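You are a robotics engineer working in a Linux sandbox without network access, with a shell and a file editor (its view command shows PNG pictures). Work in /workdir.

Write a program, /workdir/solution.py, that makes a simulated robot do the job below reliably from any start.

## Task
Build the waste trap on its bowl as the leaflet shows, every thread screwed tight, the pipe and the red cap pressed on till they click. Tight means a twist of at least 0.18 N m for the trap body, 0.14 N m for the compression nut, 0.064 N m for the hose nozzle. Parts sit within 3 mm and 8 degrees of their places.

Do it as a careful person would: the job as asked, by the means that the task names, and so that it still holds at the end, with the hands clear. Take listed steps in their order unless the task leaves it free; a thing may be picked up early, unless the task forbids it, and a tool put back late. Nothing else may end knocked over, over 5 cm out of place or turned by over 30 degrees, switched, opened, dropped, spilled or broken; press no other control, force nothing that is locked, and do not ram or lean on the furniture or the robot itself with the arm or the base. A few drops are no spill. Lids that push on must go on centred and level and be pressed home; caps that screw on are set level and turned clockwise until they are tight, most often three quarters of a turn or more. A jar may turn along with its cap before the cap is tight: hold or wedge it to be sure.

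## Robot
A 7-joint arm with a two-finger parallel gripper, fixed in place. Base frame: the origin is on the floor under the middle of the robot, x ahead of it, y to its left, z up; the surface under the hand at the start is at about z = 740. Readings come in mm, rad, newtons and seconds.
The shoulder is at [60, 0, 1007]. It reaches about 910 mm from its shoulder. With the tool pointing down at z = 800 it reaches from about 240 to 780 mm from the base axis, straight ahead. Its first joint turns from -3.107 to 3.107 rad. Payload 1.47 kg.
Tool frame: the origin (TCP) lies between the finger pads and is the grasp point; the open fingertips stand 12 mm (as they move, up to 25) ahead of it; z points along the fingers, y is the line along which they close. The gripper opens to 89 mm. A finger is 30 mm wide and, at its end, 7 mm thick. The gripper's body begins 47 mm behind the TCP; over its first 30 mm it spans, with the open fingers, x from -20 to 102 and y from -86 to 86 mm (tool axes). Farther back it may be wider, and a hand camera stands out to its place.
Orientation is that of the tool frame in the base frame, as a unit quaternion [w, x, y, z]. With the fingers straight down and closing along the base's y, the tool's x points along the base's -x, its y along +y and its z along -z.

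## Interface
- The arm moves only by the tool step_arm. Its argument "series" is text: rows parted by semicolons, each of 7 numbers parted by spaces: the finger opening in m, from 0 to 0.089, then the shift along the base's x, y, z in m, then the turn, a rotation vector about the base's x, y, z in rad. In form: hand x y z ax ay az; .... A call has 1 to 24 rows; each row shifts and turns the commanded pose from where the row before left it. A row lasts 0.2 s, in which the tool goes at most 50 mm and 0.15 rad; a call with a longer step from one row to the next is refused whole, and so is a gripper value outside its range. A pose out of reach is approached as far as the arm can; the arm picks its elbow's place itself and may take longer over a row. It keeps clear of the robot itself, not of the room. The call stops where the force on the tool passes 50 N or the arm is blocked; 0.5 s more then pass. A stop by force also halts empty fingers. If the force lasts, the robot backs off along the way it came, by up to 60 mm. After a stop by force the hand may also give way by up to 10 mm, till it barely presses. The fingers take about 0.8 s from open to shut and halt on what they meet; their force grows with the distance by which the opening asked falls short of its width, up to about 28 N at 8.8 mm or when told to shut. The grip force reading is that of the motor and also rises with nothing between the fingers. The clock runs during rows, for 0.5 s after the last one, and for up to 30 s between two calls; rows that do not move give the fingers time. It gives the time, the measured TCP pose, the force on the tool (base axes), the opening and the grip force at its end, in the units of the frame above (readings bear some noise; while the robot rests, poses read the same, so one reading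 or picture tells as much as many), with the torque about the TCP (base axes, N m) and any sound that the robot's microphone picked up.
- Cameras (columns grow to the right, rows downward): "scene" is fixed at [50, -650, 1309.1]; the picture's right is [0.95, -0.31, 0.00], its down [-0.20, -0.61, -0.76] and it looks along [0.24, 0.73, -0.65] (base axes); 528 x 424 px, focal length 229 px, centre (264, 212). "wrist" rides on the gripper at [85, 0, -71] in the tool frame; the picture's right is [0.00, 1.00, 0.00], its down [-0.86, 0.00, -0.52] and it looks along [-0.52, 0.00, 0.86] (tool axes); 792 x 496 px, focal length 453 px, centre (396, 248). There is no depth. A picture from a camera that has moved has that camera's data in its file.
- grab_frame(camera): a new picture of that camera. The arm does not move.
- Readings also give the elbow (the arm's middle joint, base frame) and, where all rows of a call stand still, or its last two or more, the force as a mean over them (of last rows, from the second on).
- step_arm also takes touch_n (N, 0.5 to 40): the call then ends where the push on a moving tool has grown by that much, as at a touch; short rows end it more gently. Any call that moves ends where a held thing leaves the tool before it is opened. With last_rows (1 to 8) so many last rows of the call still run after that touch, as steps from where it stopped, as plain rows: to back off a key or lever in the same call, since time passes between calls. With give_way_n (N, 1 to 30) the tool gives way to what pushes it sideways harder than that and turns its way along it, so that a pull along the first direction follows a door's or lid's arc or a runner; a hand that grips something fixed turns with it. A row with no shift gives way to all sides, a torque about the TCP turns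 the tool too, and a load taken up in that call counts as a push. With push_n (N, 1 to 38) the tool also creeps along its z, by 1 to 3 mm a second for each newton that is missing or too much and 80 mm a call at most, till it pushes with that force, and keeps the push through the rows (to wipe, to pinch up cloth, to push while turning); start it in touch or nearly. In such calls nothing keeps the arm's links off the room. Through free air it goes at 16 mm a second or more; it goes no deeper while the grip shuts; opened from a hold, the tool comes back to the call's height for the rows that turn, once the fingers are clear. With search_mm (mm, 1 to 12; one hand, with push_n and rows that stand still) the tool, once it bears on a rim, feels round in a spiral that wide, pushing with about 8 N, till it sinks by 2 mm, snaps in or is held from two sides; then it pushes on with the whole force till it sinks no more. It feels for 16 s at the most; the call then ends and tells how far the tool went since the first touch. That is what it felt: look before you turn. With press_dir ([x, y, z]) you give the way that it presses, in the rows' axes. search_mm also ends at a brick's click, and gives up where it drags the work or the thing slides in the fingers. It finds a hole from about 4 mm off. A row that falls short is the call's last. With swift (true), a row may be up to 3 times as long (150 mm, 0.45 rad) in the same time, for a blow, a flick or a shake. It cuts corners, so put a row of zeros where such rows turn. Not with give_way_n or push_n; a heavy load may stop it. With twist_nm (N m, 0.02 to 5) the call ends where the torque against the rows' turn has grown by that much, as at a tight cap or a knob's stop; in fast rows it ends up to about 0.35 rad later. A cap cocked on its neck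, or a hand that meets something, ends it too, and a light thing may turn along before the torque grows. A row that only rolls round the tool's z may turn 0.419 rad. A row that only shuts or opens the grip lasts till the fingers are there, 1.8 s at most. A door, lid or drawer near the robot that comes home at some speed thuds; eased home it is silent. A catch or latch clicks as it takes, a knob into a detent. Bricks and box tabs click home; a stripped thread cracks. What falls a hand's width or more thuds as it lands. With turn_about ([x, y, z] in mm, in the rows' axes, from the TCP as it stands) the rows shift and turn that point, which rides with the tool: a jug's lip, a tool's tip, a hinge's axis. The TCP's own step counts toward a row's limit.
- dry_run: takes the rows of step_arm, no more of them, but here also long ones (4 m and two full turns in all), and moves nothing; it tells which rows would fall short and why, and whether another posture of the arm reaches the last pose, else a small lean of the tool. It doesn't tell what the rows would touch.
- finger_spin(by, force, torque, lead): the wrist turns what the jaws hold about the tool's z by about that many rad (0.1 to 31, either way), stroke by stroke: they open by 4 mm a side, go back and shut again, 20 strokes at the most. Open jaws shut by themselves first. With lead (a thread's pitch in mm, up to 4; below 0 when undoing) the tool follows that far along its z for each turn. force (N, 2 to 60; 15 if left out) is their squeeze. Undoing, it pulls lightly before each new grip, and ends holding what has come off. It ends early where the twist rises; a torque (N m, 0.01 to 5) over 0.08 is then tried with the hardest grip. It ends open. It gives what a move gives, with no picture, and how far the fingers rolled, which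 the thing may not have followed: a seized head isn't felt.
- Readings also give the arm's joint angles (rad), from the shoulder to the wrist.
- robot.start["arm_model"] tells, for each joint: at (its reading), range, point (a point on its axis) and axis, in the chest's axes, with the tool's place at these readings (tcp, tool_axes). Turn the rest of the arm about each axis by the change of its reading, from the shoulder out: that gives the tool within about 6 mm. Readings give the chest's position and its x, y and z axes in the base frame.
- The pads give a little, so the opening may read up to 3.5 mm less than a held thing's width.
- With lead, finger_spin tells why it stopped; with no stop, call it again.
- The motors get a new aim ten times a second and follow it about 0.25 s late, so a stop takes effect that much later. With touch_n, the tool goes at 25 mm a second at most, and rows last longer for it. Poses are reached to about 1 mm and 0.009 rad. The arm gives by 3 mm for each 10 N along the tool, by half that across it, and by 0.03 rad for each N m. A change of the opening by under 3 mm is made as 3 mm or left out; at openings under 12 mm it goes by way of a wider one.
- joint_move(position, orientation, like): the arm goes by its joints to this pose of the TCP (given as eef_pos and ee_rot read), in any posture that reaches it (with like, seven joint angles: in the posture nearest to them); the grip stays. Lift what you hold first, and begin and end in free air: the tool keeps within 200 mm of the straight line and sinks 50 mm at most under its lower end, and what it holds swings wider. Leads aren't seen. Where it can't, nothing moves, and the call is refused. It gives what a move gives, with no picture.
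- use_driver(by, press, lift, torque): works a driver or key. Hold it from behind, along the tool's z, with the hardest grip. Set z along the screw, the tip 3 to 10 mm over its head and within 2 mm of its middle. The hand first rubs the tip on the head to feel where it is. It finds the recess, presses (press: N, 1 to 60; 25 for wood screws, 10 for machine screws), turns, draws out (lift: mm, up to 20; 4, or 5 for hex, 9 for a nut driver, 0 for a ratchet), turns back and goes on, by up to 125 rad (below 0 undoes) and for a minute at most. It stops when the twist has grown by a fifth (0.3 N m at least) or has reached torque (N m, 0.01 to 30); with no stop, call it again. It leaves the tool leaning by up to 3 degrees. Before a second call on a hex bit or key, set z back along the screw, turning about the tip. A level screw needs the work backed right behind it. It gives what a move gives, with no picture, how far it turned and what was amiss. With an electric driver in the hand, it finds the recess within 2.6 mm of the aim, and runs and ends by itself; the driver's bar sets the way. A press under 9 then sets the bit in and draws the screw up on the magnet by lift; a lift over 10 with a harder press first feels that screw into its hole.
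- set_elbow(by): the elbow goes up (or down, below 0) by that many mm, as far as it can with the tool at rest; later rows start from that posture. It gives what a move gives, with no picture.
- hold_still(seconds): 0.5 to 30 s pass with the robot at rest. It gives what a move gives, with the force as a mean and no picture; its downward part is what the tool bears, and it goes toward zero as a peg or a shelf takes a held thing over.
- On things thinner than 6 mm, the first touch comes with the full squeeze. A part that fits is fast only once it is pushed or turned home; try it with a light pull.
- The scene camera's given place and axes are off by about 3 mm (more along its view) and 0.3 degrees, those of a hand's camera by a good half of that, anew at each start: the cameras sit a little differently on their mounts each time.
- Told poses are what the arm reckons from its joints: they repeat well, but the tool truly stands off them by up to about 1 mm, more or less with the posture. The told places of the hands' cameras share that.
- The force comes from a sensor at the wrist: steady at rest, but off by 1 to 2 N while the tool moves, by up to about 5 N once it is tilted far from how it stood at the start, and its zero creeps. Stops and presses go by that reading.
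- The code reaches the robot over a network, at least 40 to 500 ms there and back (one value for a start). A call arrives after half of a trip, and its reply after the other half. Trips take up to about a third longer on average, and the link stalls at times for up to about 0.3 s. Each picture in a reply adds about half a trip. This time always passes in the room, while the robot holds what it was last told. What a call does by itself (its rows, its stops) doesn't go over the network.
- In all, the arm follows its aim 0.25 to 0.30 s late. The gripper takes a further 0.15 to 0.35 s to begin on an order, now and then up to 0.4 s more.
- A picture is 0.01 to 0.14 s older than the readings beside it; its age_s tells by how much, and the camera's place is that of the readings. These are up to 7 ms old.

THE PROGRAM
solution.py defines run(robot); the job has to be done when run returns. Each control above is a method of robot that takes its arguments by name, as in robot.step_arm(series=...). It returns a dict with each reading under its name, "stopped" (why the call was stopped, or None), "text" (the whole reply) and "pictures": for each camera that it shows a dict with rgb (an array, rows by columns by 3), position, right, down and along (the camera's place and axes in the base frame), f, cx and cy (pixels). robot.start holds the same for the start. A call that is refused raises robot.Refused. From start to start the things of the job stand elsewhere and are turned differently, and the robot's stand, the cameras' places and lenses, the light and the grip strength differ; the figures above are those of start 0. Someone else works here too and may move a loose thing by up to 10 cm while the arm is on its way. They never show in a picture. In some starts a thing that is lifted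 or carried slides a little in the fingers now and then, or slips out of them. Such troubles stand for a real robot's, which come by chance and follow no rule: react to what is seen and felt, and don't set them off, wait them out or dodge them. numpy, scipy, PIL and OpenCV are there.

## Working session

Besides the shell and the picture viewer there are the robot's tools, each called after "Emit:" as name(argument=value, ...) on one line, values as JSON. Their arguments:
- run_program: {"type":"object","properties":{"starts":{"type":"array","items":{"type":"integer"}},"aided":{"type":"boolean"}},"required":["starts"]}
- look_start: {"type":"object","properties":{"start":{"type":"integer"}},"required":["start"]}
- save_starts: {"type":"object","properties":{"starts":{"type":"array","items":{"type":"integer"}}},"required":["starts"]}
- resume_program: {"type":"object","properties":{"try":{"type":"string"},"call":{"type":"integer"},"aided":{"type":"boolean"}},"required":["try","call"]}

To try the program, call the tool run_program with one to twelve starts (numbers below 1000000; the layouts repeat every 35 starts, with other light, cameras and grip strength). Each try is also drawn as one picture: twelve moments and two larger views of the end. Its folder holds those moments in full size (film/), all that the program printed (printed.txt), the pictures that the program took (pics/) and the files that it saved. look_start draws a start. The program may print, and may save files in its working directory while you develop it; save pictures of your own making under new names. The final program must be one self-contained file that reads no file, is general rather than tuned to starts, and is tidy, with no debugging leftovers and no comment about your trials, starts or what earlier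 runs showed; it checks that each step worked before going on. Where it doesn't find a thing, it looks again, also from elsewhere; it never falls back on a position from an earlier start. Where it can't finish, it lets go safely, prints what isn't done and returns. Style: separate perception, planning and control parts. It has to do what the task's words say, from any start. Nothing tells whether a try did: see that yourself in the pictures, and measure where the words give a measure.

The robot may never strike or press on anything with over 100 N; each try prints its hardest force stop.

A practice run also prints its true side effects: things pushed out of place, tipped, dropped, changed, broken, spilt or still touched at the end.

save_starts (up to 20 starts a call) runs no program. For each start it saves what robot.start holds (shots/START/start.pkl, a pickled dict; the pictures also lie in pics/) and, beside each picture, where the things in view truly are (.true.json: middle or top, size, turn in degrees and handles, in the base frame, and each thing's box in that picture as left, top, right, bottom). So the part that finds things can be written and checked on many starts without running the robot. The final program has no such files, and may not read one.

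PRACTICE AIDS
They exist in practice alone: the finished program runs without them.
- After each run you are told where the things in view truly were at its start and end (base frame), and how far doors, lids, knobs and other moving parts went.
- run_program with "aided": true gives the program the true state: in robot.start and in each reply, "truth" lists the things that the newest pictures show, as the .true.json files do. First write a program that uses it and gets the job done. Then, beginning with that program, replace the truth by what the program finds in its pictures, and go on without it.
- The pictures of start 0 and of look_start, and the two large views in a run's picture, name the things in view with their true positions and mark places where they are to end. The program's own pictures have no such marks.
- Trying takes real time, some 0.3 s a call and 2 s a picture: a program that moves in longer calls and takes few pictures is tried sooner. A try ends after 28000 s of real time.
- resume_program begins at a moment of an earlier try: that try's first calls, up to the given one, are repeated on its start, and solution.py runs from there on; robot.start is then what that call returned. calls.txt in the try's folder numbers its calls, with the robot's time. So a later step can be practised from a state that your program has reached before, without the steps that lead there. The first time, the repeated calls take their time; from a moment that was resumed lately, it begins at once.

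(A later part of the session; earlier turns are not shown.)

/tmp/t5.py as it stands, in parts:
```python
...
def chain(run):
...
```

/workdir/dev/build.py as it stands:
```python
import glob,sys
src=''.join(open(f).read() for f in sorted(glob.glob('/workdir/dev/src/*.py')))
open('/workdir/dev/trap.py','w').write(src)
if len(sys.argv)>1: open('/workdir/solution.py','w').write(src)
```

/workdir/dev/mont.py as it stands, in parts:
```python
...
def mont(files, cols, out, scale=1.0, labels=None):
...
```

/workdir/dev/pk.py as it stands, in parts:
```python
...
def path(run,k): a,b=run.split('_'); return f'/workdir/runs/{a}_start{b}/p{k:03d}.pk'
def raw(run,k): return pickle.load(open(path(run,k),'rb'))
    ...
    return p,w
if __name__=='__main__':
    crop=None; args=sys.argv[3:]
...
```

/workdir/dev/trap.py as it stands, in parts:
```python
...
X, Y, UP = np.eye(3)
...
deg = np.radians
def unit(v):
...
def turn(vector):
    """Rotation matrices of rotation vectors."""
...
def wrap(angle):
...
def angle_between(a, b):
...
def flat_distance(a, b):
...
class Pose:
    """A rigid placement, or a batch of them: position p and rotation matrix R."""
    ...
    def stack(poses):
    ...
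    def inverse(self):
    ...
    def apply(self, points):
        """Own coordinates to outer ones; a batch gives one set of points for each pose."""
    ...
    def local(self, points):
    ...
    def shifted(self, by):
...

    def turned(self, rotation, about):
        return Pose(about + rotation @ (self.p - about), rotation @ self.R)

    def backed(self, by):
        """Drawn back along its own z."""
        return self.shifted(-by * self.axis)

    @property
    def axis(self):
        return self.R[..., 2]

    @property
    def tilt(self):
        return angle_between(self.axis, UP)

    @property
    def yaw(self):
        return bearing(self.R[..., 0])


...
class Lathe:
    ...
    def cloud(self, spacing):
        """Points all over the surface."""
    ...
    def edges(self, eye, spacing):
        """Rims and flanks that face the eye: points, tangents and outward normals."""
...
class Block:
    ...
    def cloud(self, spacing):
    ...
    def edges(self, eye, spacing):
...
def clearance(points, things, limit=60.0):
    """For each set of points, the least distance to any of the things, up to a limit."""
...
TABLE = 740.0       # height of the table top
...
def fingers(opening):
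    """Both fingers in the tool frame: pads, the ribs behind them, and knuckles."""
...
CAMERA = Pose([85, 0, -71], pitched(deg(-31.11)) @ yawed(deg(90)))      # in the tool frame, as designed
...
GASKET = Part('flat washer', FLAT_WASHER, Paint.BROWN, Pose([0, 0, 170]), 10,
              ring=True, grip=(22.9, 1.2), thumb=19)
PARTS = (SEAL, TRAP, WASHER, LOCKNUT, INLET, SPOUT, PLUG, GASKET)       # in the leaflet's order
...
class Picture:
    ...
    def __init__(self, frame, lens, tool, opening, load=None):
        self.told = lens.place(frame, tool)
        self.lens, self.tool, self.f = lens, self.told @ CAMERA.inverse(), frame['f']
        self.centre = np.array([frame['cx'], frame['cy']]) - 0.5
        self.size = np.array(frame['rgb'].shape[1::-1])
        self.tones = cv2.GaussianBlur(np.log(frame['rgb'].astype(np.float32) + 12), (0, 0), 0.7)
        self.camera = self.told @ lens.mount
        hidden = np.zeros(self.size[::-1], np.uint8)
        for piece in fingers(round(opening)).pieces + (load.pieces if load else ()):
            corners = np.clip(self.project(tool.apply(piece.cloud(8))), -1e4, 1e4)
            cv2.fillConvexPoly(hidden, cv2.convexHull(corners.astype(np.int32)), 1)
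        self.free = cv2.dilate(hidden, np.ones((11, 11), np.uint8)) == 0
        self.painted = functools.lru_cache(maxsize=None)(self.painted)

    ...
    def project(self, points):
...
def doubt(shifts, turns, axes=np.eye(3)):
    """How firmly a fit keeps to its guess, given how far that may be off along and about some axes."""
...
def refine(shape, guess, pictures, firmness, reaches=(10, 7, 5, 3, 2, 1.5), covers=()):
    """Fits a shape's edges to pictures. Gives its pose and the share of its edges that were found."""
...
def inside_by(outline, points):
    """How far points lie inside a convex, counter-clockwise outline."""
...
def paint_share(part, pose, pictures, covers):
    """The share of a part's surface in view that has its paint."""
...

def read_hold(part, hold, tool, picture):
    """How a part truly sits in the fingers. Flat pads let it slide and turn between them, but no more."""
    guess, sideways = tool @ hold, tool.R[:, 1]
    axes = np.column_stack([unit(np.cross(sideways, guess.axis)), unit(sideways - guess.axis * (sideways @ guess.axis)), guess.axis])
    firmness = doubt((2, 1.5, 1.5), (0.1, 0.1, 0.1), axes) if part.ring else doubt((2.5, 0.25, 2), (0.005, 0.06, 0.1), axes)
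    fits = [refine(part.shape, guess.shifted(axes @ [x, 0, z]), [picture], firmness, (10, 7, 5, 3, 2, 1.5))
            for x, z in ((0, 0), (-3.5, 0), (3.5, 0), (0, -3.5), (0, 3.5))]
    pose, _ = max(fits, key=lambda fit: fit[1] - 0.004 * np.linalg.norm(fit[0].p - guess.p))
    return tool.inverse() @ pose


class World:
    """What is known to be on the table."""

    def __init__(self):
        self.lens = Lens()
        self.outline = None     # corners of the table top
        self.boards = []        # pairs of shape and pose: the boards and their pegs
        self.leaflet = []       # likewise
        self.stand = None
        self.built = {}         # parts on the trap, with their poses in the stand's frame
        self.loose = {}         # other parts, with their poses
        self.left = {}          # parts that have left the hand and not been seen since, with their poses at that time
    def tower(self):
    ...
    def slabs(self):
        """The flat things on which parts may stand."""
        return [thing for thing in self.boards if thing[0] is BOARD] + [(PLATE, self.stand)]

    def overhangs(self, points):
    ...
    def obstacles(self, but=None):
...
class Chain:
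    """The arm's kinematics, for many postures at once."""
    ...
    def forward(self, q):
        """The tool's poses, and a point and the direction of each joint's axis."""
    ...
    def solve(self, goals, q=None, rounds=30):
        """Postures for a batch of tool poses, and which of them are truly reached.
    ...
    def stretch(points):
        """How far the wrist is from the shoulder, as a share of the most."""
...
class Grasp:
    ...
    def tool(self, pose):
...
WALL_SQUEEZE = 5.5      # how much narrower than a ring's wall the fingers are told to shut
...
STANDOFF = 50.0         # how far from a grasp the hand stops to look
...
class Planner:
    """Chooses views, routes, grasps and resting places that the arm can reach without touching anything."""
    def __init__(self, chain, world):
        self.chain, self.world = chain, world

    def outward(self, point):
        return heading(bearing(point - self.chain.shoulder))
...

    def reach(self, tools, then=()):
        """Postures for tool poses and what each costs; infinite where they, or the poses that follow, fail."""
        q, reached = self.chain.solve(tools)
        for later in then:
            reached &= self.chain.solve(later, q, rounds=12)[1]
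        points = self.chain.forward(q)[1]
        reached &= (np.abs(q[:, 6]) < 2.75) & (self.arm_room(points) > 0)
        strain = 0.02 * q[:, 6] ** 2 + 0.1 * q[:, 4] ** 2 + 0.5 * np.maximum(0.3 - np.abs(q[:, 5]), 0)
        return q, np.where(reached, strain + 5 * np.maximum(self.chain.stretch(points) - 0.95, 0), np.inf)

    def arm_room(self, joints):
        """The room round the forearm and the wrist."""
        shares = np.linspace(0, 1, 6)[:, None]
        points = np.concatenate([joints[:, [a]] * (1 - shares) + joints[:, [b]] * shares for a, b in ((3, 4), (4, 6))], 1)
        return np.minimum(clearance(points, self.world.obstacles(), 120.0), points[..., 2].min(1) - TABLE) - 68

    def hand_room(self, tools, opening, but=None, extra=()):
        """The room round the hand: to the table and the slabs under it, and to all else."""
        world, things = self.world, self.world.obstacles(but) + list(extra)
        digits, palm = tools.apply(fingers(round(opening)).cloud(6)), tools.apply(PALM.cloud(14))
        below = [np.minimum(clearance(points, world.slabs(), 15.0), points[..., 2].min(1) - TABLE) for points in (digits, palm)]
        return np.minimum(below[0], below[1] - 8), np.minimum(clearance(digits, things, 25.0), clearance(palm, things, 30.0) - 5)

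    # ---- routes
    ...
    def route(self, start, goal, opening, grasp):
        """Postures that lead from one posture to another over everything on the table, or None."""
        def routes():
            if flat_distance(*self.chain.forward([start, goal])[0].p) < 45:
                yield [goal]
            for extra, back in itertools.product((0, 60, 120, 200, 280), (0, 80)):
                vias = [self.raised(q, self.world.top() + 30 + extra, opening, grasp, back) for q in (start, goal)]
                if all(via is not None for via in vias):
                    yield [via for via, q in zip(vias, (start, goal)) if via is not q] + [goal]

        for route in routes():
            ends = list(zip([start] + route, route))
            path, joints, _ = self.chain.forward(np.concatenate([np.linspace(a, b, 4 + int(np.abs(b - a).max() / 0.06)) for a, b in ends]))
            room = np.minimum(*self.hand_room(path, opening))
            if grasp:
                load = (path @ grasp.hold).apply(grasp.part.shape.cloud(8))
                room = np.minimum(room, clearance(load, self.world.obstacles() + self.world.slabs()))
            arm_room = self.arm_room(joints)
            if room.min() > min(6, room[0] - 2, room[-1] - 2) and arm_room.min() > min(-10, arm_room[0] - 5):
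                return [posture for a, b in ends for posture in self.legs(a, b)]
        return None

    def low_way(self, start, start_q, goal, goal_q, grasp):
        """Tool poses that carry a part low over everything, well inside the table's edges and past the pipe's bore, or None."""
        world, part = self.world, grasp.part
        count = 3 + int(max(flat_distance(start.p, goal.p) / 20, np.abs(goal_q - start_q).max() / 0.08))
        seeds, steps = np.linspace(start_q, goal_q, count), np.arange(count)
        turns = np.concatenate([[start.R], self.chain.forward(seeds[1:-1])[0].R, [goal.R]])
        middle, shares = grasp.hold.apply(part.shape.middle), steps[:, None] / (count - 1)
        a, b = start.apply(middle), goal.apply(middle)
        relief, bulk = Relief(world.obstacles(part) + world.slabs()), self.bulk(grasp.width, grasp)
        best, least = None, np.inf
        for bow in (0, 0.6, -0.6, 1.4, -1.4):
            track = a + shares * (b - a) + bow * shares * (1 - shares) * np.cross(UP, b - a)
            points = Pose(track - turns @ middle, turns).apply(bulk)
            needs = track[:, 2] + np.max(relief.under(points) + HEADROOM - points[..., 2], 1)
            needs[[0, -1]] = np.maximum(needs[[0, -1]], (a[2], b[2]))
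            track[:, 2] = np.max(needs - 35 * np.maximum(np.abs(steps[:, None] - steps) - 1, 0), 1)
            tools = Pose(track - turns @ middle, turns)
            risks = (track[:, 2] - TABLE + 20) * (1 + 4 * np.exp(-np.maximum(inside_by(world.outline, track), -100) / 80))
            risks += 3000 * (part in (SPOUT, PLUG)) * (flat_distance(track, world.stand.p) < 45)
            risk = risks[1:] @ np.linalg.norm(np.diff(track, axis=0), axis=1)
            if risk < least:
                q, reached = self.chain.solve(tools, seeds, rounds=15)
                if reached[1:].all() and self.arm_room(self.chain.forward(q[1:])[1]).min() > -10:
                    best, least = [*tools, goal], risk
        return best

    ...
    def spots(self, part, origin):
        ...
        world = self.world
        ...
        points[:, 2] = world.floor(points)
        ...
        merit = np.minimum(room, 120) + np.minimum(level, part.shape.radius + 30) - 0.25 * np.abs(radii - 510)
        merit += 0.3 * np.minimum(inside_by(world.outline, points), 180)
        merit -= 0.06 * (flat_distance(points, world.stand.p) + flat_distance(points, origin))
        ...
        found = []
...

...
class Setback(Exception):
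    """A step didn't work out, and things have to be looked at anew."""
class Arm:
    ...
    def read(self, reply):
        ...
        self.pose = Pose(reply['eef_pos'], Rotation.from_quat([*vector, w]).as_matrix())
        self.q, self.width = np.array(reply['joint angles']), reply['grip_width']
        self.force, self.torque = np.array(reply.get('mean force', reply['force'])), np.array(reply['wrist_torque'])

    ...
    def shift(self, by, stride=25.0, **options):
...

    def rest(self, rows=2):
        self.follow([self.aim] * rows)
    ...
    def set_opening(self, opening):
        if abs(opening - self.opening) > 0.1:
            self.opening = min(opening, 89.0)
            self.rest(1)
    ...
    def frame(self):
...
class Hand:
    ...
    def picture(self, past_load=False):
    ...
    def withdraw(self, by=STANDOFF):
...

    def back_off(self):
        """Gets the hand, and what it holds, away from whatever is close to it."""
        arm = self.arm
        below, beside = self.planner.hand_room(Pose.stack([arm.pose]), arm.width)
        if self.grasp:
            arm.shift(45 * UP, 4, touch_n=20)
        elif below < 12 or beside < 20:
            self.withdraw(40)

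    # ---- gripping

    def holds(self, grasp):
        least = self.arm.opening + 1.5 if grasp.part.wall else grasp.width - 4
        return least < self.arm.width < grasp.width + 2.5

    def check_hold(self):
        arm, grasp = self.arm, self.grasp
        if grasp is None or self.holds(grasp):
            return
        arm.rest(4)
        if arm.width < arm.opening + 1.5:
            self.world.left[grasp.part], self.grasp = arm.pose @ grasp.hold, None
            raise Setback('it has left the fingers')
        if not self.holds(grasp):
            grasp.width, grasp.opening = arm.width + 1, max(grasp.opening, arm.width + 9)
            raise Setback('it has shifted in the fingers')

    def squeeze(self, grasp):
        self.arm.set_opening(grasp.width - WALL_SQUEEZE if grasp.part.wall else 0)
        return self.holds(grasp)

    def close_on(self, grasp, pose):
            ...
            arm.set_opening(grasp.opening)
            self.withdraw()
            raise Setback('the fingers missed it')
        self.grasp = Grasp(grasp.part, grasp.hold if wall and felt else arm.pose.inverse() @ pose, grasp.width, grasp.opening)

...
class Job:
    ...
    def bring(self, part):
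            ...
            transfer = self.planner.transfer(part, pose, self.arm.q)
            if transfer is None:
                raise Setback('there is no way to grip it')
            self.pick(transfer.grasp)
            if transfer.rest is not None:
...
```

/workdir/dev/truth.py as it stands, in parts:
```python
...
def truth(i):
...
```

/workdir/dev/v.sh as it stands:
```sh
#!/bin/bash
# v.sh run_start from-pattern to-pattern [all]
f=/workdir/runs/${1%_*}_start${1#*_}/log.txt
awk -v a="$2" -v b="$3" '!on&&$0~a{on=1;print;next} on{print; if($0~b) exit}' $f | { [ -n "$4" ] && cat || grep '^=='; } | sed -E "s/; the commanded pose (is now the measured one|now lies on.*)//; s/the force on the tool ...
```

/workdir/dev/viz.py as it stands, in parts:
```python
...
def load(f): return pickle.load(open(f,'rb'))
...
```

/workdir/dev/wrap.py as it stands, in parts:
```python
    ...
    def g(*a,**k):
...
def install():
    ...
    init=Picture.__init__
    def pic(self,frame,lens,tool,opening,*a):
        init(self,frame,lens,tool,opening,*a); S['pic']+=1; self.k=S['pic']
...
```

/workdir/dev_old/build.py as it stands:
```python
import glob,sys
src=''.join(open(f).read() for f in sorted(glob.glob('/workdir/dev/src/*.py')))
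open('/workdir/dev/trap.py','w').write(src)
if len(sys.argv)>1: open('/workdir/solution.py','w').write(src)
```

```bash
cd /workdir && W=190 dev/v.sh 031_12 '======== flat' 'END' | head -60 | grep -v "track_stand\|find_loose ->" | head -14; W=190 dev/v.sh 031_12 '======== flat' 'SETBACK' 1 | tail -8; echo; W=190 dev/v.sh 031_12 '======== flat' 'END' | tail -22; echo; W=200 dev/v.sh 031_2 '======== compression wa' 'recover' 1 | tail -12
```

```text
= ======== flat washer call 464 cpu 79
= find_loose(flat washer) #464 t=868
= search(flat washer [pic68 pic69]) -> S(<[543. 101.3 766.2] t0.0 y15.0> o0.88 s0.65 m1.31) mid[543. 101.3 768.2] true@0:[544.0, 102.0, 768.0] t0 y-41.0 z[766.0, 770.0]
= transfer() -> T(G(w46/60 <[0. 0. 24.7] t180.0 y0.0>) rest None) 
= pick(G(w46/60 <[0. 0. 24.7] t180.0 y0.0>)) #473 t=882
= recheck(flat washer pic70) -> <[543.5 101.6 766. ] t0.0 y15.0> mid[543.5 101.6 768. ] true@0:[544.0, 102.0, 768.0] t0 y-41.0 z[766.0, 770.0]
= close_on SETBACK the fingers missed it
= pick SETBACK the fingers missed it
= recover() #483 t=901
= find_loose(flat washer) #485 t=904
= search(flat washer [pic71 pic72]) -> S(<[539.2 114.7 763.4] t30.7 y6.9> o0.86 s0.69 m1.28) mid[539. 115.7 765.1] true@0:[540.0, 116.0, 765.0] t31 y-47.0 z[748.0, 782.0]
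= transfer() -> T(G(w46/60 <[-0. -0. 24.7] t180.0 y105.0>) rest None) 
= pick(G(w46/60 <[-0. -0. 24.7] t180.0 y105.0>)) #496 t=916
= recheck(flat washer pic73) -> <[539.9 114.2 763.3] t30.1 y6.8> mid[539.7 115.2 765. ] true@0:[540.0, 116.0, 765.0] t31 y-47.0 z[748.0, 782.0]
= recheck(flat washer pic70) -> <[543.5 101.6 766. ] t0.0 y15.0> mid[543.5 101.6 768. ] true@0:[544.0, 102.0, 768.0] t0 y-41.0 z[766.0, 770.0]
#478 step_9 tn6 p=[543.1 101.2 800.9] tl=0.1 j7=-0.05 F=[0.1 0.1 1.5] w=59.6/60 ff=0.0 
#479 step_6 tn4 p=[543.5 101.2 791.1] tl=0.1 j7=-0.05 F=[-0.1 -0.1 1.4] w=59.6/60 ff=0.0 
#480 step_1 p=[544.4 101.8 793.4] tl=0.2 j7=-0.05 F=[-0.1 -0.3 4.8] w=11.2/0 ff=27.5 
#481 step_1 p=[544.2 101.6 793.6] tl=0.0 j7=-0.05 F=[0.1 -0.1 1.6] w=59.6/60 ff=0.0 
#482 step_4 p=[543.7 101.4 802.8] tl=0.1 j7=-0.05 F=[0. 0. 1.1] w=59.6/60 ff=0.1 
#483 step_2 p=[543.4 101.4 840.7] tl=0.1 j7=-0.05 F=[0.1 0.2 1.3] w=59.6/60 ff=0.1 
= close_on SETBACK the fingers missed it

= transfer() -> T(G(w46/60 <[0. 0. 24.7] t180.0 y60.0>) rest None) 
= pick(G(w46/60 <[0. 0. 24.7] t180.0 y60.0>)) #615 t=1102
= recheck(flat washer pic88) -> <[553.2 115.9 762. ] t28.9 y-1.3> mid[553.5 116.8 763.8] true@0:[554.0, 118.0, 764.0] t28 y-35.0 z[749.0, 779.0]
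= close_on() -> None 
= read_hold() -> <[0.5 -0.1 23.7] t179.8 y60.1> true@0:[554.0, 117.0, 789.0] t28 y-35.0 z[774.0, 804.0]
= set_on() #628 t=1122
= hover() #628 t=1122
= carry() -> True 
= read_hold() -> <[0.5 -0.1 23.6] t179.5 y60.1> true@0:[254.0, 420.0, 944.0] t0 y-34.0 z[942.0, 946.0]
= track_stand() -> True <[253.6 419.6 740.4] t0.0 y170.0>true@0:[254.0, 420.0, 770.0] t0 y170.0 z[740.0, 801.0]
= hover -> <[253.6 419.6 910.4] t0.0 y3.9> 
= touch_down() -> -0.726 
= set_on -> <[-0.4 -0.3 179.3] t0.2 y-166.0> 
= press_home(flat washer <[-0.4 -0.3 179.3] t0.2 y-166.0>) #637 t=1157
= track_stand() -> True <[253.7 419.7 740.8] t0.0 y170.1>true@0:[254.0, 420.0, 770.0] t0 y170.0 z[740.0, 801.0]
= touch_down() -> -1.4 
= press() -> 4.77 
= inspect(flat washer -0.0196) #649 t=1175
= track_stand() -> True <[253.6 419.4 740.4] t0.0 y170.0>true@0:[254.0, 420.0, 770.0] t0 y170.0 z[740.0, 801.0]
= read_on_trap() -> S(<[253.9 419.6 909.1] t1.7 y168.8> o0.59 s0.65 m0.82) mid[253.9 419.7 911.1] true@0:[254.0, 420.0, 912.0] t0 y-35.0 z[910.0, 913.0]
= inspect -> <[253.9 419.6 909.1] t1.7 y168.8> 
= END t=1186 cpu=91

#195 step_4 p=[94.2 696.6 809. ] tl=0.2 j7=-1.11 F=[-0.2 0.2 -0.4] w=8.8/4 ff=20.7 
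#196 step_1 p=[93.4 697. 818.7] tl=0.2 j7=-1.11 F=[-0.1 -0.2 -0.3] w=8.4/4 ff=20.6 
#197 step_1 p=[93.5 697.1 819.2] tl=0.2 j7=-1.11 F=[-0.1 -0.2 -0.2] w=8.4/4 ff=21.0 
= read_hold() -> <[0.6 17.9 26.6] t178.5 y150.0> true@0:[102.0, 713.0, 794.0] t0 y-42.0 z[791.0, 798.0]
= set_on() #198 t=353
= hover() #198 t=353
#199 step_20 tn8 p=[375. 528.6 908.4] tl=1.3 j7=-0.13 F=[0.2 0. -0.4] w=2.4/4 ff=12.0 
#200 step_4 p=[375. 528.7 908.5] tl=1.3 j7=-0.13 F=[0.2 0. -0.4] w=2.4/4 ff=11.8 
= carry SETBACK it has left the fingers
= hover SETBACK it has left the fingers
= set_on SETBACK it has left the fingers
= recover() #200 t=372
```

```bash
cd /workdir && W=220 dev/v.sh 031_2 'left the fingers' 'no way' | tail -8;  W=200 dev/v.sh 031_18 '======== hose' 'SETBACK' | grep -v "read_hold\|find_loose"; W=200 dev/v.sh 031_18 '======== hose' 'SETBACK' 1 | tail -8
```

```text
= transfer() -> None 
= recover() #306 t=496
= find_loose(washer) #308 t=500
= search(washer [pic56 pic57]) -> S(<[614.9 522.2 741.4] t0.0 y11.8> o0.94 s0.52 m1.57) mid[614.9 522.2 744.9] true@0:[615.0, 522.0, 744.0] t0 y163.0 z[740.0, 747.0]
= find_loose -> <[614.9 522.2 741.4] t0.0 y11.8> 
= transfer() -> None 
= ABORT
= END t=509 cpu=72
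= ======== hose nozzle call 341 cpu 72
= search(hose nozzle [pic51 pic52]) -> S(<[651.1 -20.7 757.4] t103.3 y80.2> o0.96 s0.57 m1.25) mid[665.1 -29.5 753.5] true@0:[665.0, -31.0, 753.0] t104 y-109.0 z[729.0, 776.0]
= transfer() -> T(G(w29/43 <[-6.4 0. 14.8] t80.0 y-107.2>) rest <[293.9 502.1 754.3] t90.0 y10.0>) 
= pick(G(w29/43 <[-6.4 0. 14.8] t80.0 y-107.2>)) #350 t=604
= recheck(hose nozzle pic53) -> <[651.6 -21.4 758.3] t103.0 y79.7> mid[665.7 -30.2 754.4] true@0:[665.0, -31.0, 753.0] t104 y-109.0 z[729.0, 776.0]
= close_on() -> None 
= put_down(<[293.9 502.1 754.3] t90.0 y10.0>) #363 t=623
= carry() -> True 
= touch_down() -> -2.67 
= search(hose nozzle [pic56 pic57]) -> S(<[294.2 497.6 756.3] t103.4 y33.7> o0.96 s0.55 m1.21) mid[297.2 481.4 752.4] true@0:[298.0, 481.0, 753.0] t104 y-157.0 z[729.0, 777.0]
= transfer() -> T(G(w29/43 <[0.1 0. 24.2] t110.0 y145.2>) rest None) 
= pick(G(w29/43 <[0.1 0. 24.2] t110.0 y145.2>)) #381 t=679
= recheck(hose nozzle pic58) -> <[294.4 497.7 756.9] t102.5 y31.8> mid[297.2 481.4 753.3] true@0:[298.0, 481.0, 753.0] t104 y-157.0 z[729.0, 777.0]
= close_on SETBACK the fingers missed it
#383 joint p=[284.2 454. 815.1] tl=36.6 j7=-0.41 F=[-1.1 -0.2 -0.4] w=42.9/43 ff=0.1 
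#384 step_1 p=[284.3 454.2 815.2] tl=36.7 j7=-0.41 F=[-1.2 -0.1 -0.3] w=42.9/43 ff=0.0 
= recheck(hose nozzle pic58) -> <[294.4 497.7 756.9] t102.5 y31.8> mid[297.2 481.4 753.3] true@0:[298.0, 481.0, 753.0] t104 y-157.0 z[729.0, 777.0]
#386 step_8 tn6 p=[289.9 478.5 784.2] tl=35.6 j7=-0.49 F=[-0.7 -0.4 -0.5] w=42.9/43 ff=0.0 
#387 step_5 tn4 p=[285. 484.6 793.2] tl=36.3 j7=-0.49 F=[-0.9 -0.3 -0.2] w=42.9/43 ff=0.1 ['the forearm leant on something, up to 59 N', 'hardest press of base, trunk or arm so far: 59 N', 'stops so f
#388 step_4 p=[283.4 477.9 803. ] tl=36.3 j7=-0.48 F=[-0.7 -0.2 -0.2] w=42.9/43 ff=0.0 ['hardest press of base, trunk or arm so far: 59 N', 'stops so far: 1']
#389 step_2 p=[277.4 455.8 834.1] tl=36.3 j7=-0.37 F=[-1.1 -0.3 -0.6] w=42.9/43 ff=0.0 ['hardest press of base, trunk or arm so far: 59 N', 'stops so far: 1']
= close_on SETBACK the fingers missed it
```

```bash
cd /workdir && ls runs/031_start18 | grep -v "^p[0-9]" | tr '\n' ' '; ls runs/031_start18/film | tr '\n' ' '; sed -n '385,388p' runs/031_start18/calls.txt | cut -c1-250; grep -n "^#387" runs/031_start18/log.txt | cut -c1-400; python3 - <<'EOF'
import sys; sys.path.insert(0,'/workdir/dev')
import pk,pickle
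from trap import *
np.set_printoptions(precision=2,suppress=True,linewidth=200)
p,w=pk.picture('031_18',58); c=Chain(pickle.load(open('shots/18/start.pkl','rb'))); pl=Planner(c,w)
t=Pose([289.9,478.5,784.2],p.tool.R); q=c.solve(Pose.stack([t]))[0]; J=c.forward(q)[1]
print(q,J.round(0),pl.arm_room(J),w.stand.p,t.R)
EOF
```

```text
calls.txt ck0.pk ck1.pk ck2.pk ck3.pk ck4.pk ck5.pk film film.png log.txt pics printed.txt solution.py 00_0s.png 01_23s.png 02_83s.png 03_117s.png 04_171s.png 05_226s.png 06_322s.png 07_401s.png 08_555s.png 09_691s.png 10_899s.png 11_958s.png 385 685.9 s grab_frame
386 688.5 s step_arm
387 691.0 s step_arm
388 692.5 s step_arm
487:#387 step_5 {'touch_n': 4} p=[285.  484.6 793.2] tl=36.3 j7=-0.49 F=[-0.9 -0.3 -0.2] T=[0.09, -0.11, -0.06] w=42.9/43 ff=0.1 ['the forearm leant on something, up to 59 N', 'hardest press of base, trunk or arm so far: 59 N', 'stops so far: 1', 'stopped in row 5: the arm was blocked (forearm on something outside); ']
[[ 0.7  0.5  0.3  2.5 -0.3 -0.4 -0.5]] [[[  60.   -0. 1007.]
  [  60.   -0. 1007.]
  [ 156.   85. 1271.]
  [ 180.  126. 1249.]
  [ 235.  278.  937.]
  [ 235.  278.  937.]
  [ 269.  392.  904.]]] [-0.1] [357.8 313.5 739.7] [[-0.2  1.   0.1]
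 [ 0.8  0.1  0.6]
 [ 0.5  0.3 -0.8]]
```

View /workdir/runs/031_start18/film.png

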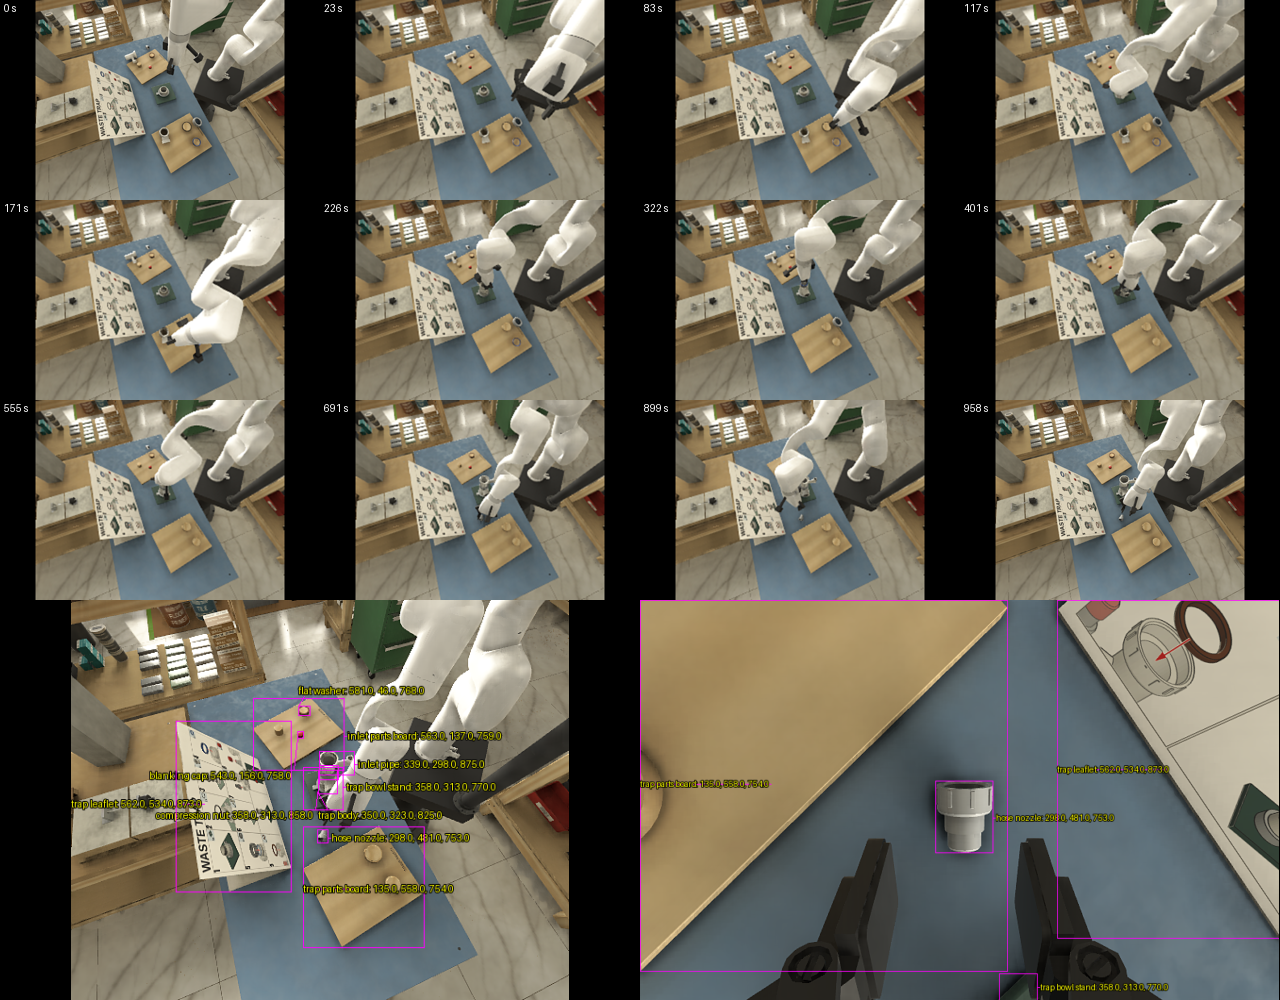

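```bash
cd /workdir && cat > solution.py <<'EOF'
import cv2
def run(robot):
    r=robot.hold_still(seconds=0.5); print(r['grip_width'],r['finger_force'],r['eef_pos'],[ (t['name'],t['centre'],t['tilt']) for t in r.get('truth',[]) if 'washer' in t['name']])
    r=robot.grab_frame(camera='wrist'); cv2.imwrite('/workdir/out/m.png',r['pictures']['wrist']['rgb'][150:,200:600,::-1])
    print([ (t['name'],t['centre'],t['tilt']) for t in r.get('truth',[]) if 'washer' in t['name']])
EOF
sed -n '198,201p' runs/031_start2/calls.txt
```

```text
198 353.5 s grab_frame
199 370.9 s step_arm
200 372.3 s step_arm
201 373.7 s step_arm
```

Emit:
resume_program(try="031_start2", call=199, aided=true)

```text
start 2: the program ran to its end; ended at 372 s after 2 calls; force stops 0; side effects: st cone is still touched; picture: runs/032_start2/film.png
truly, at the start (base frame, mm): trap bowl stand middle [391.0, 522.0, 770.0], turned 18.0 degrees; sealing ring middle [176.0, 644.0, 768.0], turned -43.0 degrees; compression washer middle [103.0, 712.0, 769.0], turned -43.0 degrees; flat washer middle [580.0, 177.0, 768.0], turned -40.0 degrees; trap body middle [286.0, 671.0, 787.0], turned -177.0 degrees; compression nut middle [203.0, 751.0, 761.0], turned 63.0 degrees; inlet pipe middle [639.0, 263.0, 784.0], turned 126.0 degrees; hose nozzle middle [533.0, 238.0, 769.0], turned 88.0 degrees; blanking cap middle [634.0, 451.0, 746.0], turned 5.0 degrees
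truly, at the end (base frame, mm): trap bowl stand middle [391.0, 522.0, 770.0], turned 17.0 degrees; compression washer middle [400.0, 532.0, 877.0], turned -98.0 degrees; flat washer middle [580.0, 177.0, 768.0], turned -40.0 degrees; trap body middle [388.0, 534.0, 825.0], turned 16.0 degrees; compression nut middle [203.0, 751.0, 761.0], turned 63.0 degrees; inlet pipe middle [639.0, 263.0, 784.0], turned 126.0 degrees; hose nozzle middle [533.0, 238.0, 769.0], turned 88.0 degrees; blanking cap middle [634.0, 451.0, 746.0], turned 5.0 degrees; trap leaflet middle [649.0, 660.0, 873.0], turned -47.0 degrees; trap parts board middle [187.0, 729.0, 754.0], turned -43.0 degrees; inlet parts board middle [580.0, 269.0, 759.0], turned -40.0 degrees
2.4 11.5 [375.0, 528.6, 908.4] [('compression washer', [400.0, 532.0, 877.0], 21), ('flat washer', [580.0, 177.0, 768.0], 0)]
[('compression washer', [400.0, 532.0, 877.0], 21), ('flat washer', [580.0, 177.0, 768.0], 0)]
```

View /workdir/out/m.png

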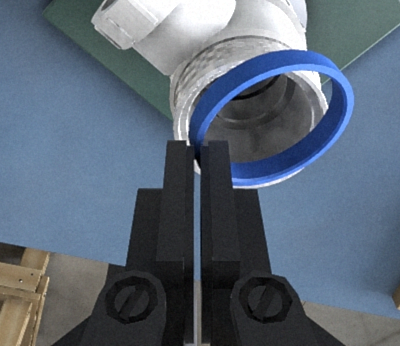

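```bash
cd /workdir && cat > dev/ed.py <<'EOF'
D='/workdir/dev/src/'
import glob
def F(k): return k if '/' in k else glob.glob(D+k+'_*.py')[0]
def sub(f,a,b):
    f=F(f); s=open(f).read(); assert s.count(a)==1,(f,s.count(a),a); open(f,'w').write(s.replace(a,b))
def between(f,a,b,new):
    f=F(f); s=open(f).read(); i=s.index(a); j=s.index(b,i) if b else len(s); open(f,'w').write(s[:i]+new+s[j:])
EOF
python3 - <<'EOF'
import sys; sys.path.insert(0,'/workdir/dev')
from ed import *
sub('15',"grip=(22.9, 1.2)","grip=(22.9, -0.3)")
between('40','    def reach(self','    def hand_room','''    def reach(self, tools, then=()):
        """Postures for tool poses and what each costs; infinite where they, or the poses that follow, fail."""
        q, reached = self.chain.solve(tools)
        points = self.chain.forward(q)[1]
        room = self.arm_room(q)
        for later in then:
            later_q, later_reached = self.chain.solve(later, q, rounds=12)
            reached, room = reached & later_reached, np.minimum(room, self.arm_room(later_q))
        for failed in self.failed:
            reached &= (np.linalg.norm(tools.p - failed.p, axis=1) > 70) | (np.einsum('nij,ij->n', tools.R, failed.R) < 2.85)
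        strain = 0.02 * q[:, 6] ** 2 + 0.1 * q[:, 4] ** 2 + 0.5 * np.maximum(0.3 - np.abs(q[:, 5]), 0)
        strain += 5 * np.maximum(self.chain.stretch(points) - 0.95, 0) + 0.01 * np.maximum(25 - room, 0)
        return q, np.where(reached & (np.abs(q[:, 6]) < 2.75) & (room > 0), strain, np.inf)

    def arm_room(self, q):
        """The room round the forearm and the wrist, whose housing stands out along the sixth axis."""
        _, joints, axes = self.chain.forward(q)
        shares = np.linspace(0, 1, 6)[:, None]
        lines = [(joints[:, 3], joints[:, 4]), (joints[:, 4], joints[:, 6]), (joints[:, 4] - 40 * axes[:, 5], joints[:, 4] + 40 * axes[:, 5])]
        points = np.concatenate([a[:, None] * (1 - shares) + b[:, None] * shares for a, b in lines], 1)
        return np.minimum(clearance(points, self.world.obstacles(), 120.0) - 78, points[..., 2].min(1) - TABLE - 68)

''')
sub('40',"        self.chain, self.world = chain, world\n","        self.chain, self.world = chain, world\n        self.failed = []        # tool poses from which a grip went wrong\n")
sub('40',"""            path, joints, _ = self.chain.forward(np.concatenate([np.linspace(a, b, 4 + int(np.abs(b - a).max() / 0.06)) for a, b in ends]))
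""","""            postures = np.concatenate([np.linspace(a, b, 4 + int(np.abs(b - a).max() / 0.06)) for a, b in ends])
            path = self.chain.forward(postures)[0]
""")
sub('40',"arm_room = self.arm_room(joints)","arm_room = self.arm_room(postures)")
sub('40',"self.arm_room(self.chain.forward(q[1:])[1]).min() > -10","self.arm_room(q[1:]).min() > -10")
sub('40',"merit += 0.3 * np.minimum(inside_by(world.outline, points), 180)","merit += 0.3 * (np.minimum(inside_by(world.outline, points), 180) + np.minimum(flat_distance(points, world.stand.p), 230))")
sub('50',"self.q, self.width = np.array(reply['joint angles']), reply['grip_width']","self.q, self.width, self.squeeze = np.array(reply['joint angles']), reply['grip_width'], reply['finger_force']")
sub('50',"self.opening = min(opening, 89.0)","self.opening = np.clip(opening, 0, 89)")
sub('50',"    def rest(self, rows=2):","""    @property
    def empty(self):
        return self.width < 1.2 or self.squeeze < 4

    def rest(self, rows=2):""")
between('50','    def back_off','    def squeeze','''    def back_off(self):
        """Gets the hand, and what it holds, away from whatever is close to it."""
        arm, grasp = self.arm, self.grasp
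        below, beside = self.planner.hand_room(Pose.stack([arm.pose]), arm.width)
        if grasp and clearance((arm.pose @ grasp.hold).apply(grasp.part.shape.cloud(8)), self.world.tower()) < 5:
            arm.shift((grasp.part.mouth + 10) * UP, 4, touch_n=20)
        elif not grasp and (below < 12 or beside < 20):
            self.withdraw(40)

    # ---- gripping

    def holds(self, grasp):
        return not self.arm.empty and grasp.width - 4 < self.arm.width < grasp.width + 2.5

    def check_hold(self):
        arm, grasp = self.arm, self.grasp
        if grasp is None or self.holds(grasp):
            return
        arm.rest(4)
        if arm.empty:
            self.world.left[grasp.part], self.grasp = arm.pose @ grasp.hold, None
            raise Setback('it has left the fingers')
        if not self.holds(grasp):
            grasp.width, grasp.opening = arm.width + 1, max(grasp.opening, arm.width + 9)
            raise Setback('it has shifted in the fingers')

''')
sub('50',"""        self.arm.set_opening(grasp.width - WALL_SQUEEZE if grasp.part.wall else 0)
        return self.holds(grasp)""","""        self.arm.set_opening(grasp.width - WALL_SQUEEZE if grasp.part.ring else 0)
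        return self.holds(grasp)""")
sub('50',"""            self.withdraw()
            raise Setback('the fingers missed it')""","""            self.withdraw()
            self.planner.failed.append(tool.backed(STANDOFF))
            raise Setback('the fingers missed it')""")
sub('60',"""            if transfer is None:
                raise""","""            if transfer is None:
                self.planner.failed.clear()
                raise""")
sub('60','''stand."""
        for _ in range(self.TRIES):''','''stand."""
        self.planner.failed.clear()
        for _ in range(self.TRIES):''')
between('26','def read_hold',None,'''def read_hold(part, hold, tool, picture):
    """How a part truly sits in the fingers. Flat pads let it slide and turn between them, but no more."""
    shape, last, sideways = part.shape, tool @ hold, tool.R[:, 1]
    along = last.axis if abs(sideways @ last.axis) < 0.7 else tool.axis
    axes = np.column_stack([unit(np.cross(sideways, along)), unit(sideways - along * (sideways @ along)), along])
    firmness = doubt((2, 1.5, 1.5), (0.1, 0.1, 0.1), axes) if part.wall else doubt((2.5, 0.25, 2), (0.005, 0.06, 0.1), axes)
    pads = tool.p + 18 * tool.axis

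    def merit(fit):
        pose, sharpness = fit
        moved = np.linalg.norm(pose.apply(shape.middle) - last.apply(shape.middle)) + 20 * angle_between(pose.axis, last.axis)
        return sharpness + 0.5 * paint_share(part, pose, [picture], [(fingers(round(picture.opening)), tool)]) - 0.004 * moved

    def best_of(guesses):
        return max((refine(shape, guess, [picture], firmness, (10, 7, 5, 3, 2, 1.5)) for guess in guesses), key=merit)

    near = best_of(last.shifted(axes @ [x, 0, z]) for x, z in ((0, 0), (-3.5, 0), (3.5, 0), (0, -3.5), (0, 3.5)))
    slides = [last.turned(turn(angle * sideways), pads).shifted(tool.R @ [x, 0, z])
              for angle in deg([-24, -12, 0, 12, 24]) for x in (-8, -4, 0, 4, 8) for z in (-4, 0, 4, 8)]
    far = best_of(sorted(slides, key=lambda guess: -refine(shape, guess, [picture], firmness, (5,))[1])[:4])
    return tool.inverse() @ (far if merit(far) > merit(near) + 0.05 else near)[0]
''')
sub('20',"self.lens, self.tool, self.f = lens, self.told @ CAMERA.inverse(), frame['f']","self.lens, self.tool, self.f, self.opening = lens, self.told @ CAMERA.inverse(), frame['f'], opening")
sub('dev/wrap.py',"k=r.get" if False else "def pic(self,frame,lens,tool,opening,*a):","def pic(self,frame,lens,tool,opening,*a):")
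EOF
python3 dev/build.py; cat > /tmp/t7.py <<'EOF'
import sys,glob; sys.path.insert(0,'/workdir/dev')
import pk,trap,time
from trap import *
np.set_printoptions(precision=1,suppress=True,linewidth=200)
TN={'red cap':'blanking cap'}; n=0;T=0; errs=[]
for run in sys.argv[1:]:
  a,b=run.split('_')
  for f in sorted(glob.glob(f'/workdir/runs/{a}_start{b}/p[0-9]*.pk')):
    k=int(f[-6:-3])
    if not pk.raw(run,k)['state']['grasp']: continue
    p,w=pk.picture(run,k); g=p.grasp; tool=Pose(*pk.raw(run,k)['tool']); t=p.truth.get(TN.get(g.part.name,g.part.name))
    t0=time.process_time(); h=read_hold(g.part,g.hold,tool,p); T+=time.process_time()-t0; n+=1
    def err(h): q=tool@h; return np.linalg.norm(q.apply(g.part.shape.middle)-t['centre']),np.degrees(q.tilt)-t['tilt']
    e,e0=err(h),err(g.hold); errs.append(e[0])
    if e[0]>2.5 or abs(e[1])>4 or e0[0]>4 or abs(e0[1])>5: print(run,k,g.part.name,'was %.1f/%.0f now %.1f/%.0f'%(*e0,*e))
print(n,T/n,np.median(errs))
EOF
export OMP_NUM_THREADS=1; (python3 /tmp/t7.py 031_12 031_18 031_2 030_1 030_3 030_6 >/tmp/a.txt 2>&1 & python3 /tmp/t7.py 030_16 030_19 030_2 030_5 030_27 030_29 > /tmp/b.txt 2>&1; wait); cat /tmp/a.txt /tmp/b.txt
```

```text
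031_12 15 sealing ring was 8.1/-13 now 9.2/-9
031_12 16 sealing ring was 4.4/-7 now 1.9/-4
030_1 86 compression washer was 3.4/0 now 3.1/3
030_1 87 compression washer was 3.2/2 now 2.7/1
030_3 77 compression washer was 1.2/0 now 3.5/3
106 0.7212974890471697 1.161025228071845
030_16 21 trap body was 1.5/-1 now 2.7/-0
030_19 33 trap body was 4.6/-4 now 2.2/-1
030_19 34 trap body was 2.4/-1 now 2.5/-0
030_19 63 sealing ring was 1.9/-10 now 2.2/-8
030_19 64 sealing ring was 2.0/-9 now 3.7/-4
030_19 68 sealing ring was 3.6/3 now 2.8/-1
030_19 75 compression washer was 1.9/0 now 2.6/0
030_19 76 compression washer was 2.8/0 now 3.4/1
030_19 77 compression washer was 3.3/-2 now 3.1/0
030_19 81 compression washer was 1.3/0 now 3.4/1
030_19 82 compression washer was 4.0/2 now 3.3/1
030_19 83 compression washer was 3.1/-1 now 3.2/-1
030_2 22 red cap was 2.2/-1 now 4.2/-3
030_5 22 red cap was 1.8/-1 now 3.7/-4
030_5 35 compression nut was 1.1/-15 now 1.3/-1
030_27 32 red cap was 1.2/-1 now 2.6/-3
030_27 33 red cap was 3.3/3 now 5.3/9
030_27 37 red cap was 1.8/0 now 2.5/-2
030_27 75 sealing ring was 1.2/0 now 2.5/-2
030_29 42 flat washer was 5.4/-10 now 2.2/-7
129 0.7296103846899221 1.507818916353628
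```

```bash
cd /workdir && cat > dev/ov.py <<'EOF'
import sys; sys.path.insert(0,'/workdir/dev')
import pk,cv2,numpy as np
from trap import *
from mont import mont
TN={'red cap':'blanking cap'}
def overlay(p,things,centre,half=70,z=3):
    c=p.project(centre); x0,y0=(np.clip(c-half,0,p.size-2*half)).astype(int)
    im=cv2.resize(p.rgb[y0:y0+2*half,x0:x0+2*half],None,fx=z,fy=z,interpolation=cv2.INTER_CUBIC).copy()
    for (shape,pose),col in zip(things,[(0,255,0),(255,0,255),(255,255,0)]):
        for u in p.project(pose.apply(shape.edges(pose.local(p.camera.p),2)[0])):
            cv2.circle(im,tuple(np.round((u-[x0,y0]+0.5)*z-0.5).astype(int)),1,col,-1)
    return im
def show(ims,names,cols=3): mont(ims,cols,'/workdir/out/m.png',1,names)
if __name__=='__main__':
    np.set_printoptions(precision=1,suppress=True); ims=[]
    for a in sys.argv[1:]:
        run,k=a.split(':'); k=int(k); p,w=pk.picture(run,k); g=p.grasp; tool=Pose(*pk.raw(run,k)['tool']); t=p.truth.get(TN.get(g.part.name,g.part.name))
        h=read_hold(g.part,g.hold,tool,p); q=tool@h
        print(a,'est',tool.local(q.apply(g.part.shape.middle)),'true',tool.local(np.array(t['centre'])),'tilt',np.degrees(q.tilt).round(),t['tilt'],'w',p.opening)
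        ims.append(overlay(p,[(g.part.shape,q)],q.apply(g.part.shape.middle),110,2))
    show(ims,sys.argv[1:])
EOF
python3 dev/ov.py 031_12:15 030_1:86 030_3:77 030_19:64 030_27:33 030_2:22
```

```text
031_12:15 est [-2.8 22.  33.6] true [ 0.3 24.3 25.2] tilt 4.0 13 w 7.9
030_1:86 est [  1.  -18.2  22.6] true [ -0.5 -18.8  25.2] tilt 3.0 0 w 8.5
030_3:77 est [  1.7 -18.2  21.4] true [ -0.1 -18.7  24.3] tilt 3.0 0 w 8.1
030_19:64 est [ -3.4 -19.   38.9] true [ -0.6 -20.   36.9] tilt 18.0 22 w 7.1
030_27:33 est [-7.8 -0.  21.2] true [-12.6  -0.2  23.5] tilt 96.0 87 w 23.6
030_2:22 est [-9.1 -0.1 21.4] true [-12.1  -1.1  24.1] tilt 177.0 180 w 23.5
```

View /workdir/out/m.png

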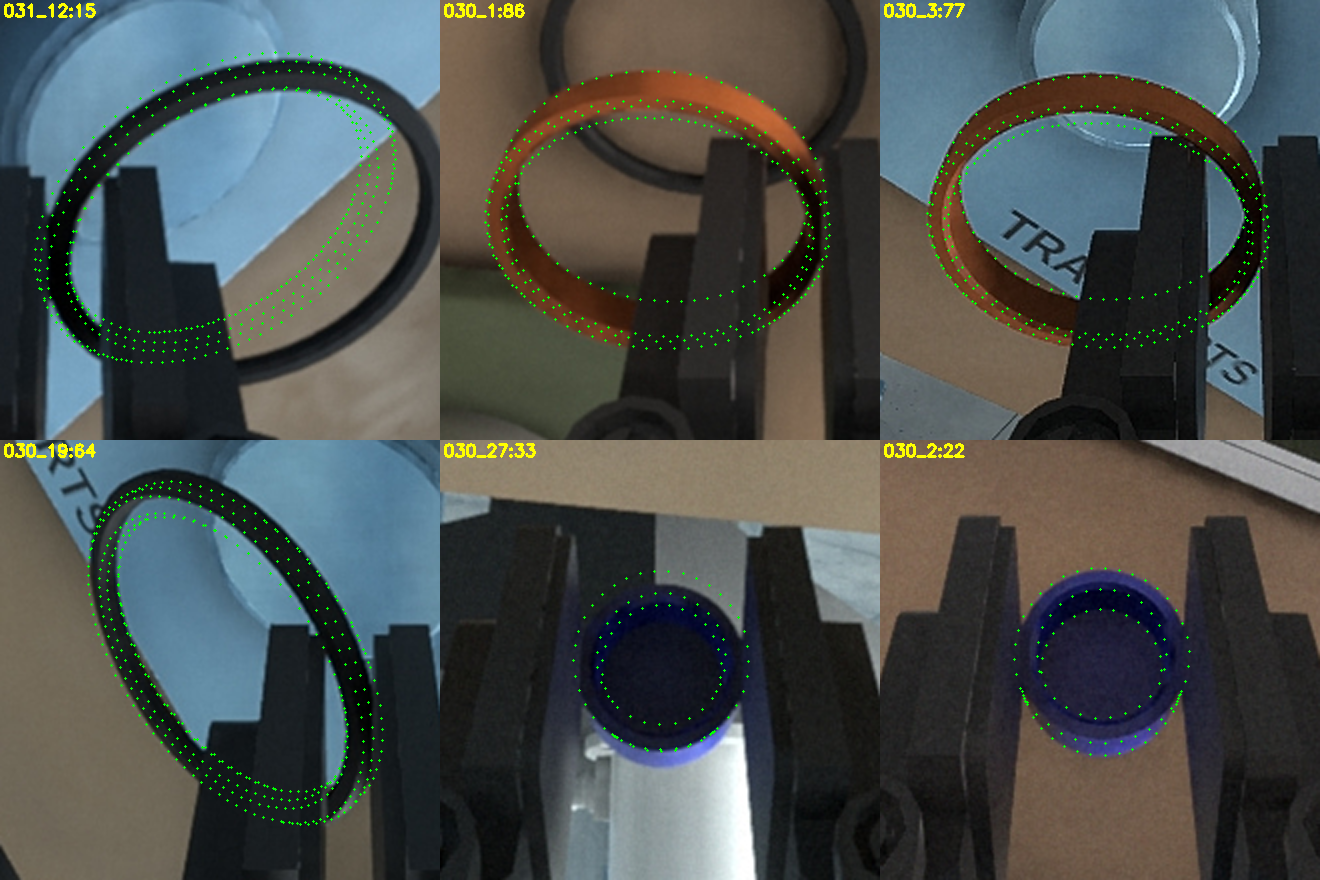

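```bash
cd /workdir && python3 - <<'EOF'
import sys; sys.path.insert(0,'/workdir/dev')
from ed import *
sub('26',"""    far = best_of(sorted(slides""","""    slides += [last.turned(turn(angle * tool.R[:, 0]), pads) for angle in deg([-24, -16, -8, 8, 16, 24]) if part.wall]
    far = best_of(sorted(slides""")
sub('dev/ov.py',"p.rgb[y0:y0+2*half,x0:x0+2*half]","np.ascontiguousarray(p.rgb[y0:y0+2*half,x0:x0+2*half])")
EOF
cat dev/mont.py | head -20; python3 dev/build.py; cat > /tmp/t7.py <<'EOF'
import sys,glob,pickle; sys.path.insert(0,'/workdir/dev')
import pk,trap,time
from trap import *
TN={'red cap':'blanking cap'}; out=[]
for run in sys.argv[2:]:
  a,b=run.split('_')
  for f in sorted(glob.glob(f'/workdir/runs/{a}_start{b}/p[0-9]*.pk')):
    k=int(f[-6:-3])
    if not pk.raw(run,k)['state']['grasp']: continue
    p,w=pk.picture(run,k); g=p.grasp; tool=Pose(*pk.raw(run,k)['tool']); t=p.truth.get(TN.get(g.part.name,g.part.name))
    if angle_between((tool@g.hold).axis,UP)>0.5: continue
    h=read_hold(g.part,g.hold,tool,p); q=tool@h
    out.append((run,k,g.part.name,tool.local(q.apply(g.part.shape.middle))-tool.local(np.array(t['centre'])),np.degrees(q.tilt)-t['tilt']))
pickle.dump(out,open(sys.argv[1],'wb'))
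EOF
cat > /tmp/t8.sh <<'EOF'
export OMP_NUM_THREADS=1; (python3 /tmp/t7.py /tmp/a.pk 031_12 031_18 031_2 030_1 030_3 030_6 028_14 & python3 /tmp/t7.py /tmp/b.pk 030_16 030_19 030_2 030_5 030_27 030_29 030_18 030_23 ; wait); python3 - <<'E'
import pickle,numpy as np
np.set_printoptions(precision=1,suppress=True)
o=pickle.load(open('/tmp/a.pk','rb'))+pickle.load(open('/tmp/b.pk','rb'))
for n in sorted({x[2] for x in o}):
    e=np.array([[*x[3],x[4]] for x in o if x[2]==n]); print(n,len(e),np.median(e,0),e.std(0),[(x[0],x[1]) for x in o if x[2]==n and np.linalg.norm(x[3]-np.median(e,0)[:3])>3][:5])
E
EOF
bash /tmp/t8.sh
```

```text
import sys, cv2, numpy as np
def mont(files, cols, out, scale=1.0, labels=None):
    ims=[cv2.imread(f) if isinstance(f,str) else f for f in files]
    ims=[cv2.resize(i,None,fx=scale,fy=scale,interpolation=cv2.INTER_AREA if scale<1 else cv2.INTER_CUBIC) for i in ims]
    h=max(i.shape[0] for i in ims); w=max(i.shape[1] for i in ims)
    rows=(len(ims)+cols-1)//cols
    M=np.zeros((rows*h,cols*w,3),np.uint8)
    for k,i in enumerate(ims):
        r,c=divmod(k,cols); M[r*h:r*h+i.shape[0],c*w:c*w+i.shape[1]]=i
        if labels is not None: cv2.putText(M,str(labels[k]),(c*w+3,r*h+16),0,0.55,(0,255,255),2)
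    cv2.imwrite(out,M)
if __name__=='__main__':
    out,cols,scale=sys.argv[1],int(sys.argv[2]),float(sys.argv[3])
    fs=sys.argv[4:]
    mont(fs,cols,out,scale,[f.split('/')[-1][:-4] for f in fs])
compression nut 48 [ 0.7  0.1 -1.1 -0.3] [0.6 0.4 0.6 0.9] []
compression washer 45 [ 0.9 -0.  -1.7  0.5] [0.7 0.4 0.7 1.1] []
flat washer 25 [ 0.5 -0.1 -0.6 -0.2] [0.6 0.5 0.6 1.5] []
hose nozzle 4 [ 0.5  0.  -0.8  0.2] [0.7 0.3 0.4 0.5] []
inlet pipe 18 [ 0.4 -0.  -0.9  0. ] [0.6 0.4 0.6 0.3] []
red cap 8 [0.  0.  0.1 0.4] [1.1 0.4 0.9 0.6] []
sealing ring 50 [ 0.6  0.1 -0.4  0.5] [81.3 56.2 36.1  5. ] [('030_19', 64), ('030_27', 75), ('030_18', 56), ('030_18', 57), ('030_18', 61)]
trap body 35 [ 0.7  0.  -1.1  0.2] [0.6 0.4 0.8 0.3] [('030_16', 21)]
```

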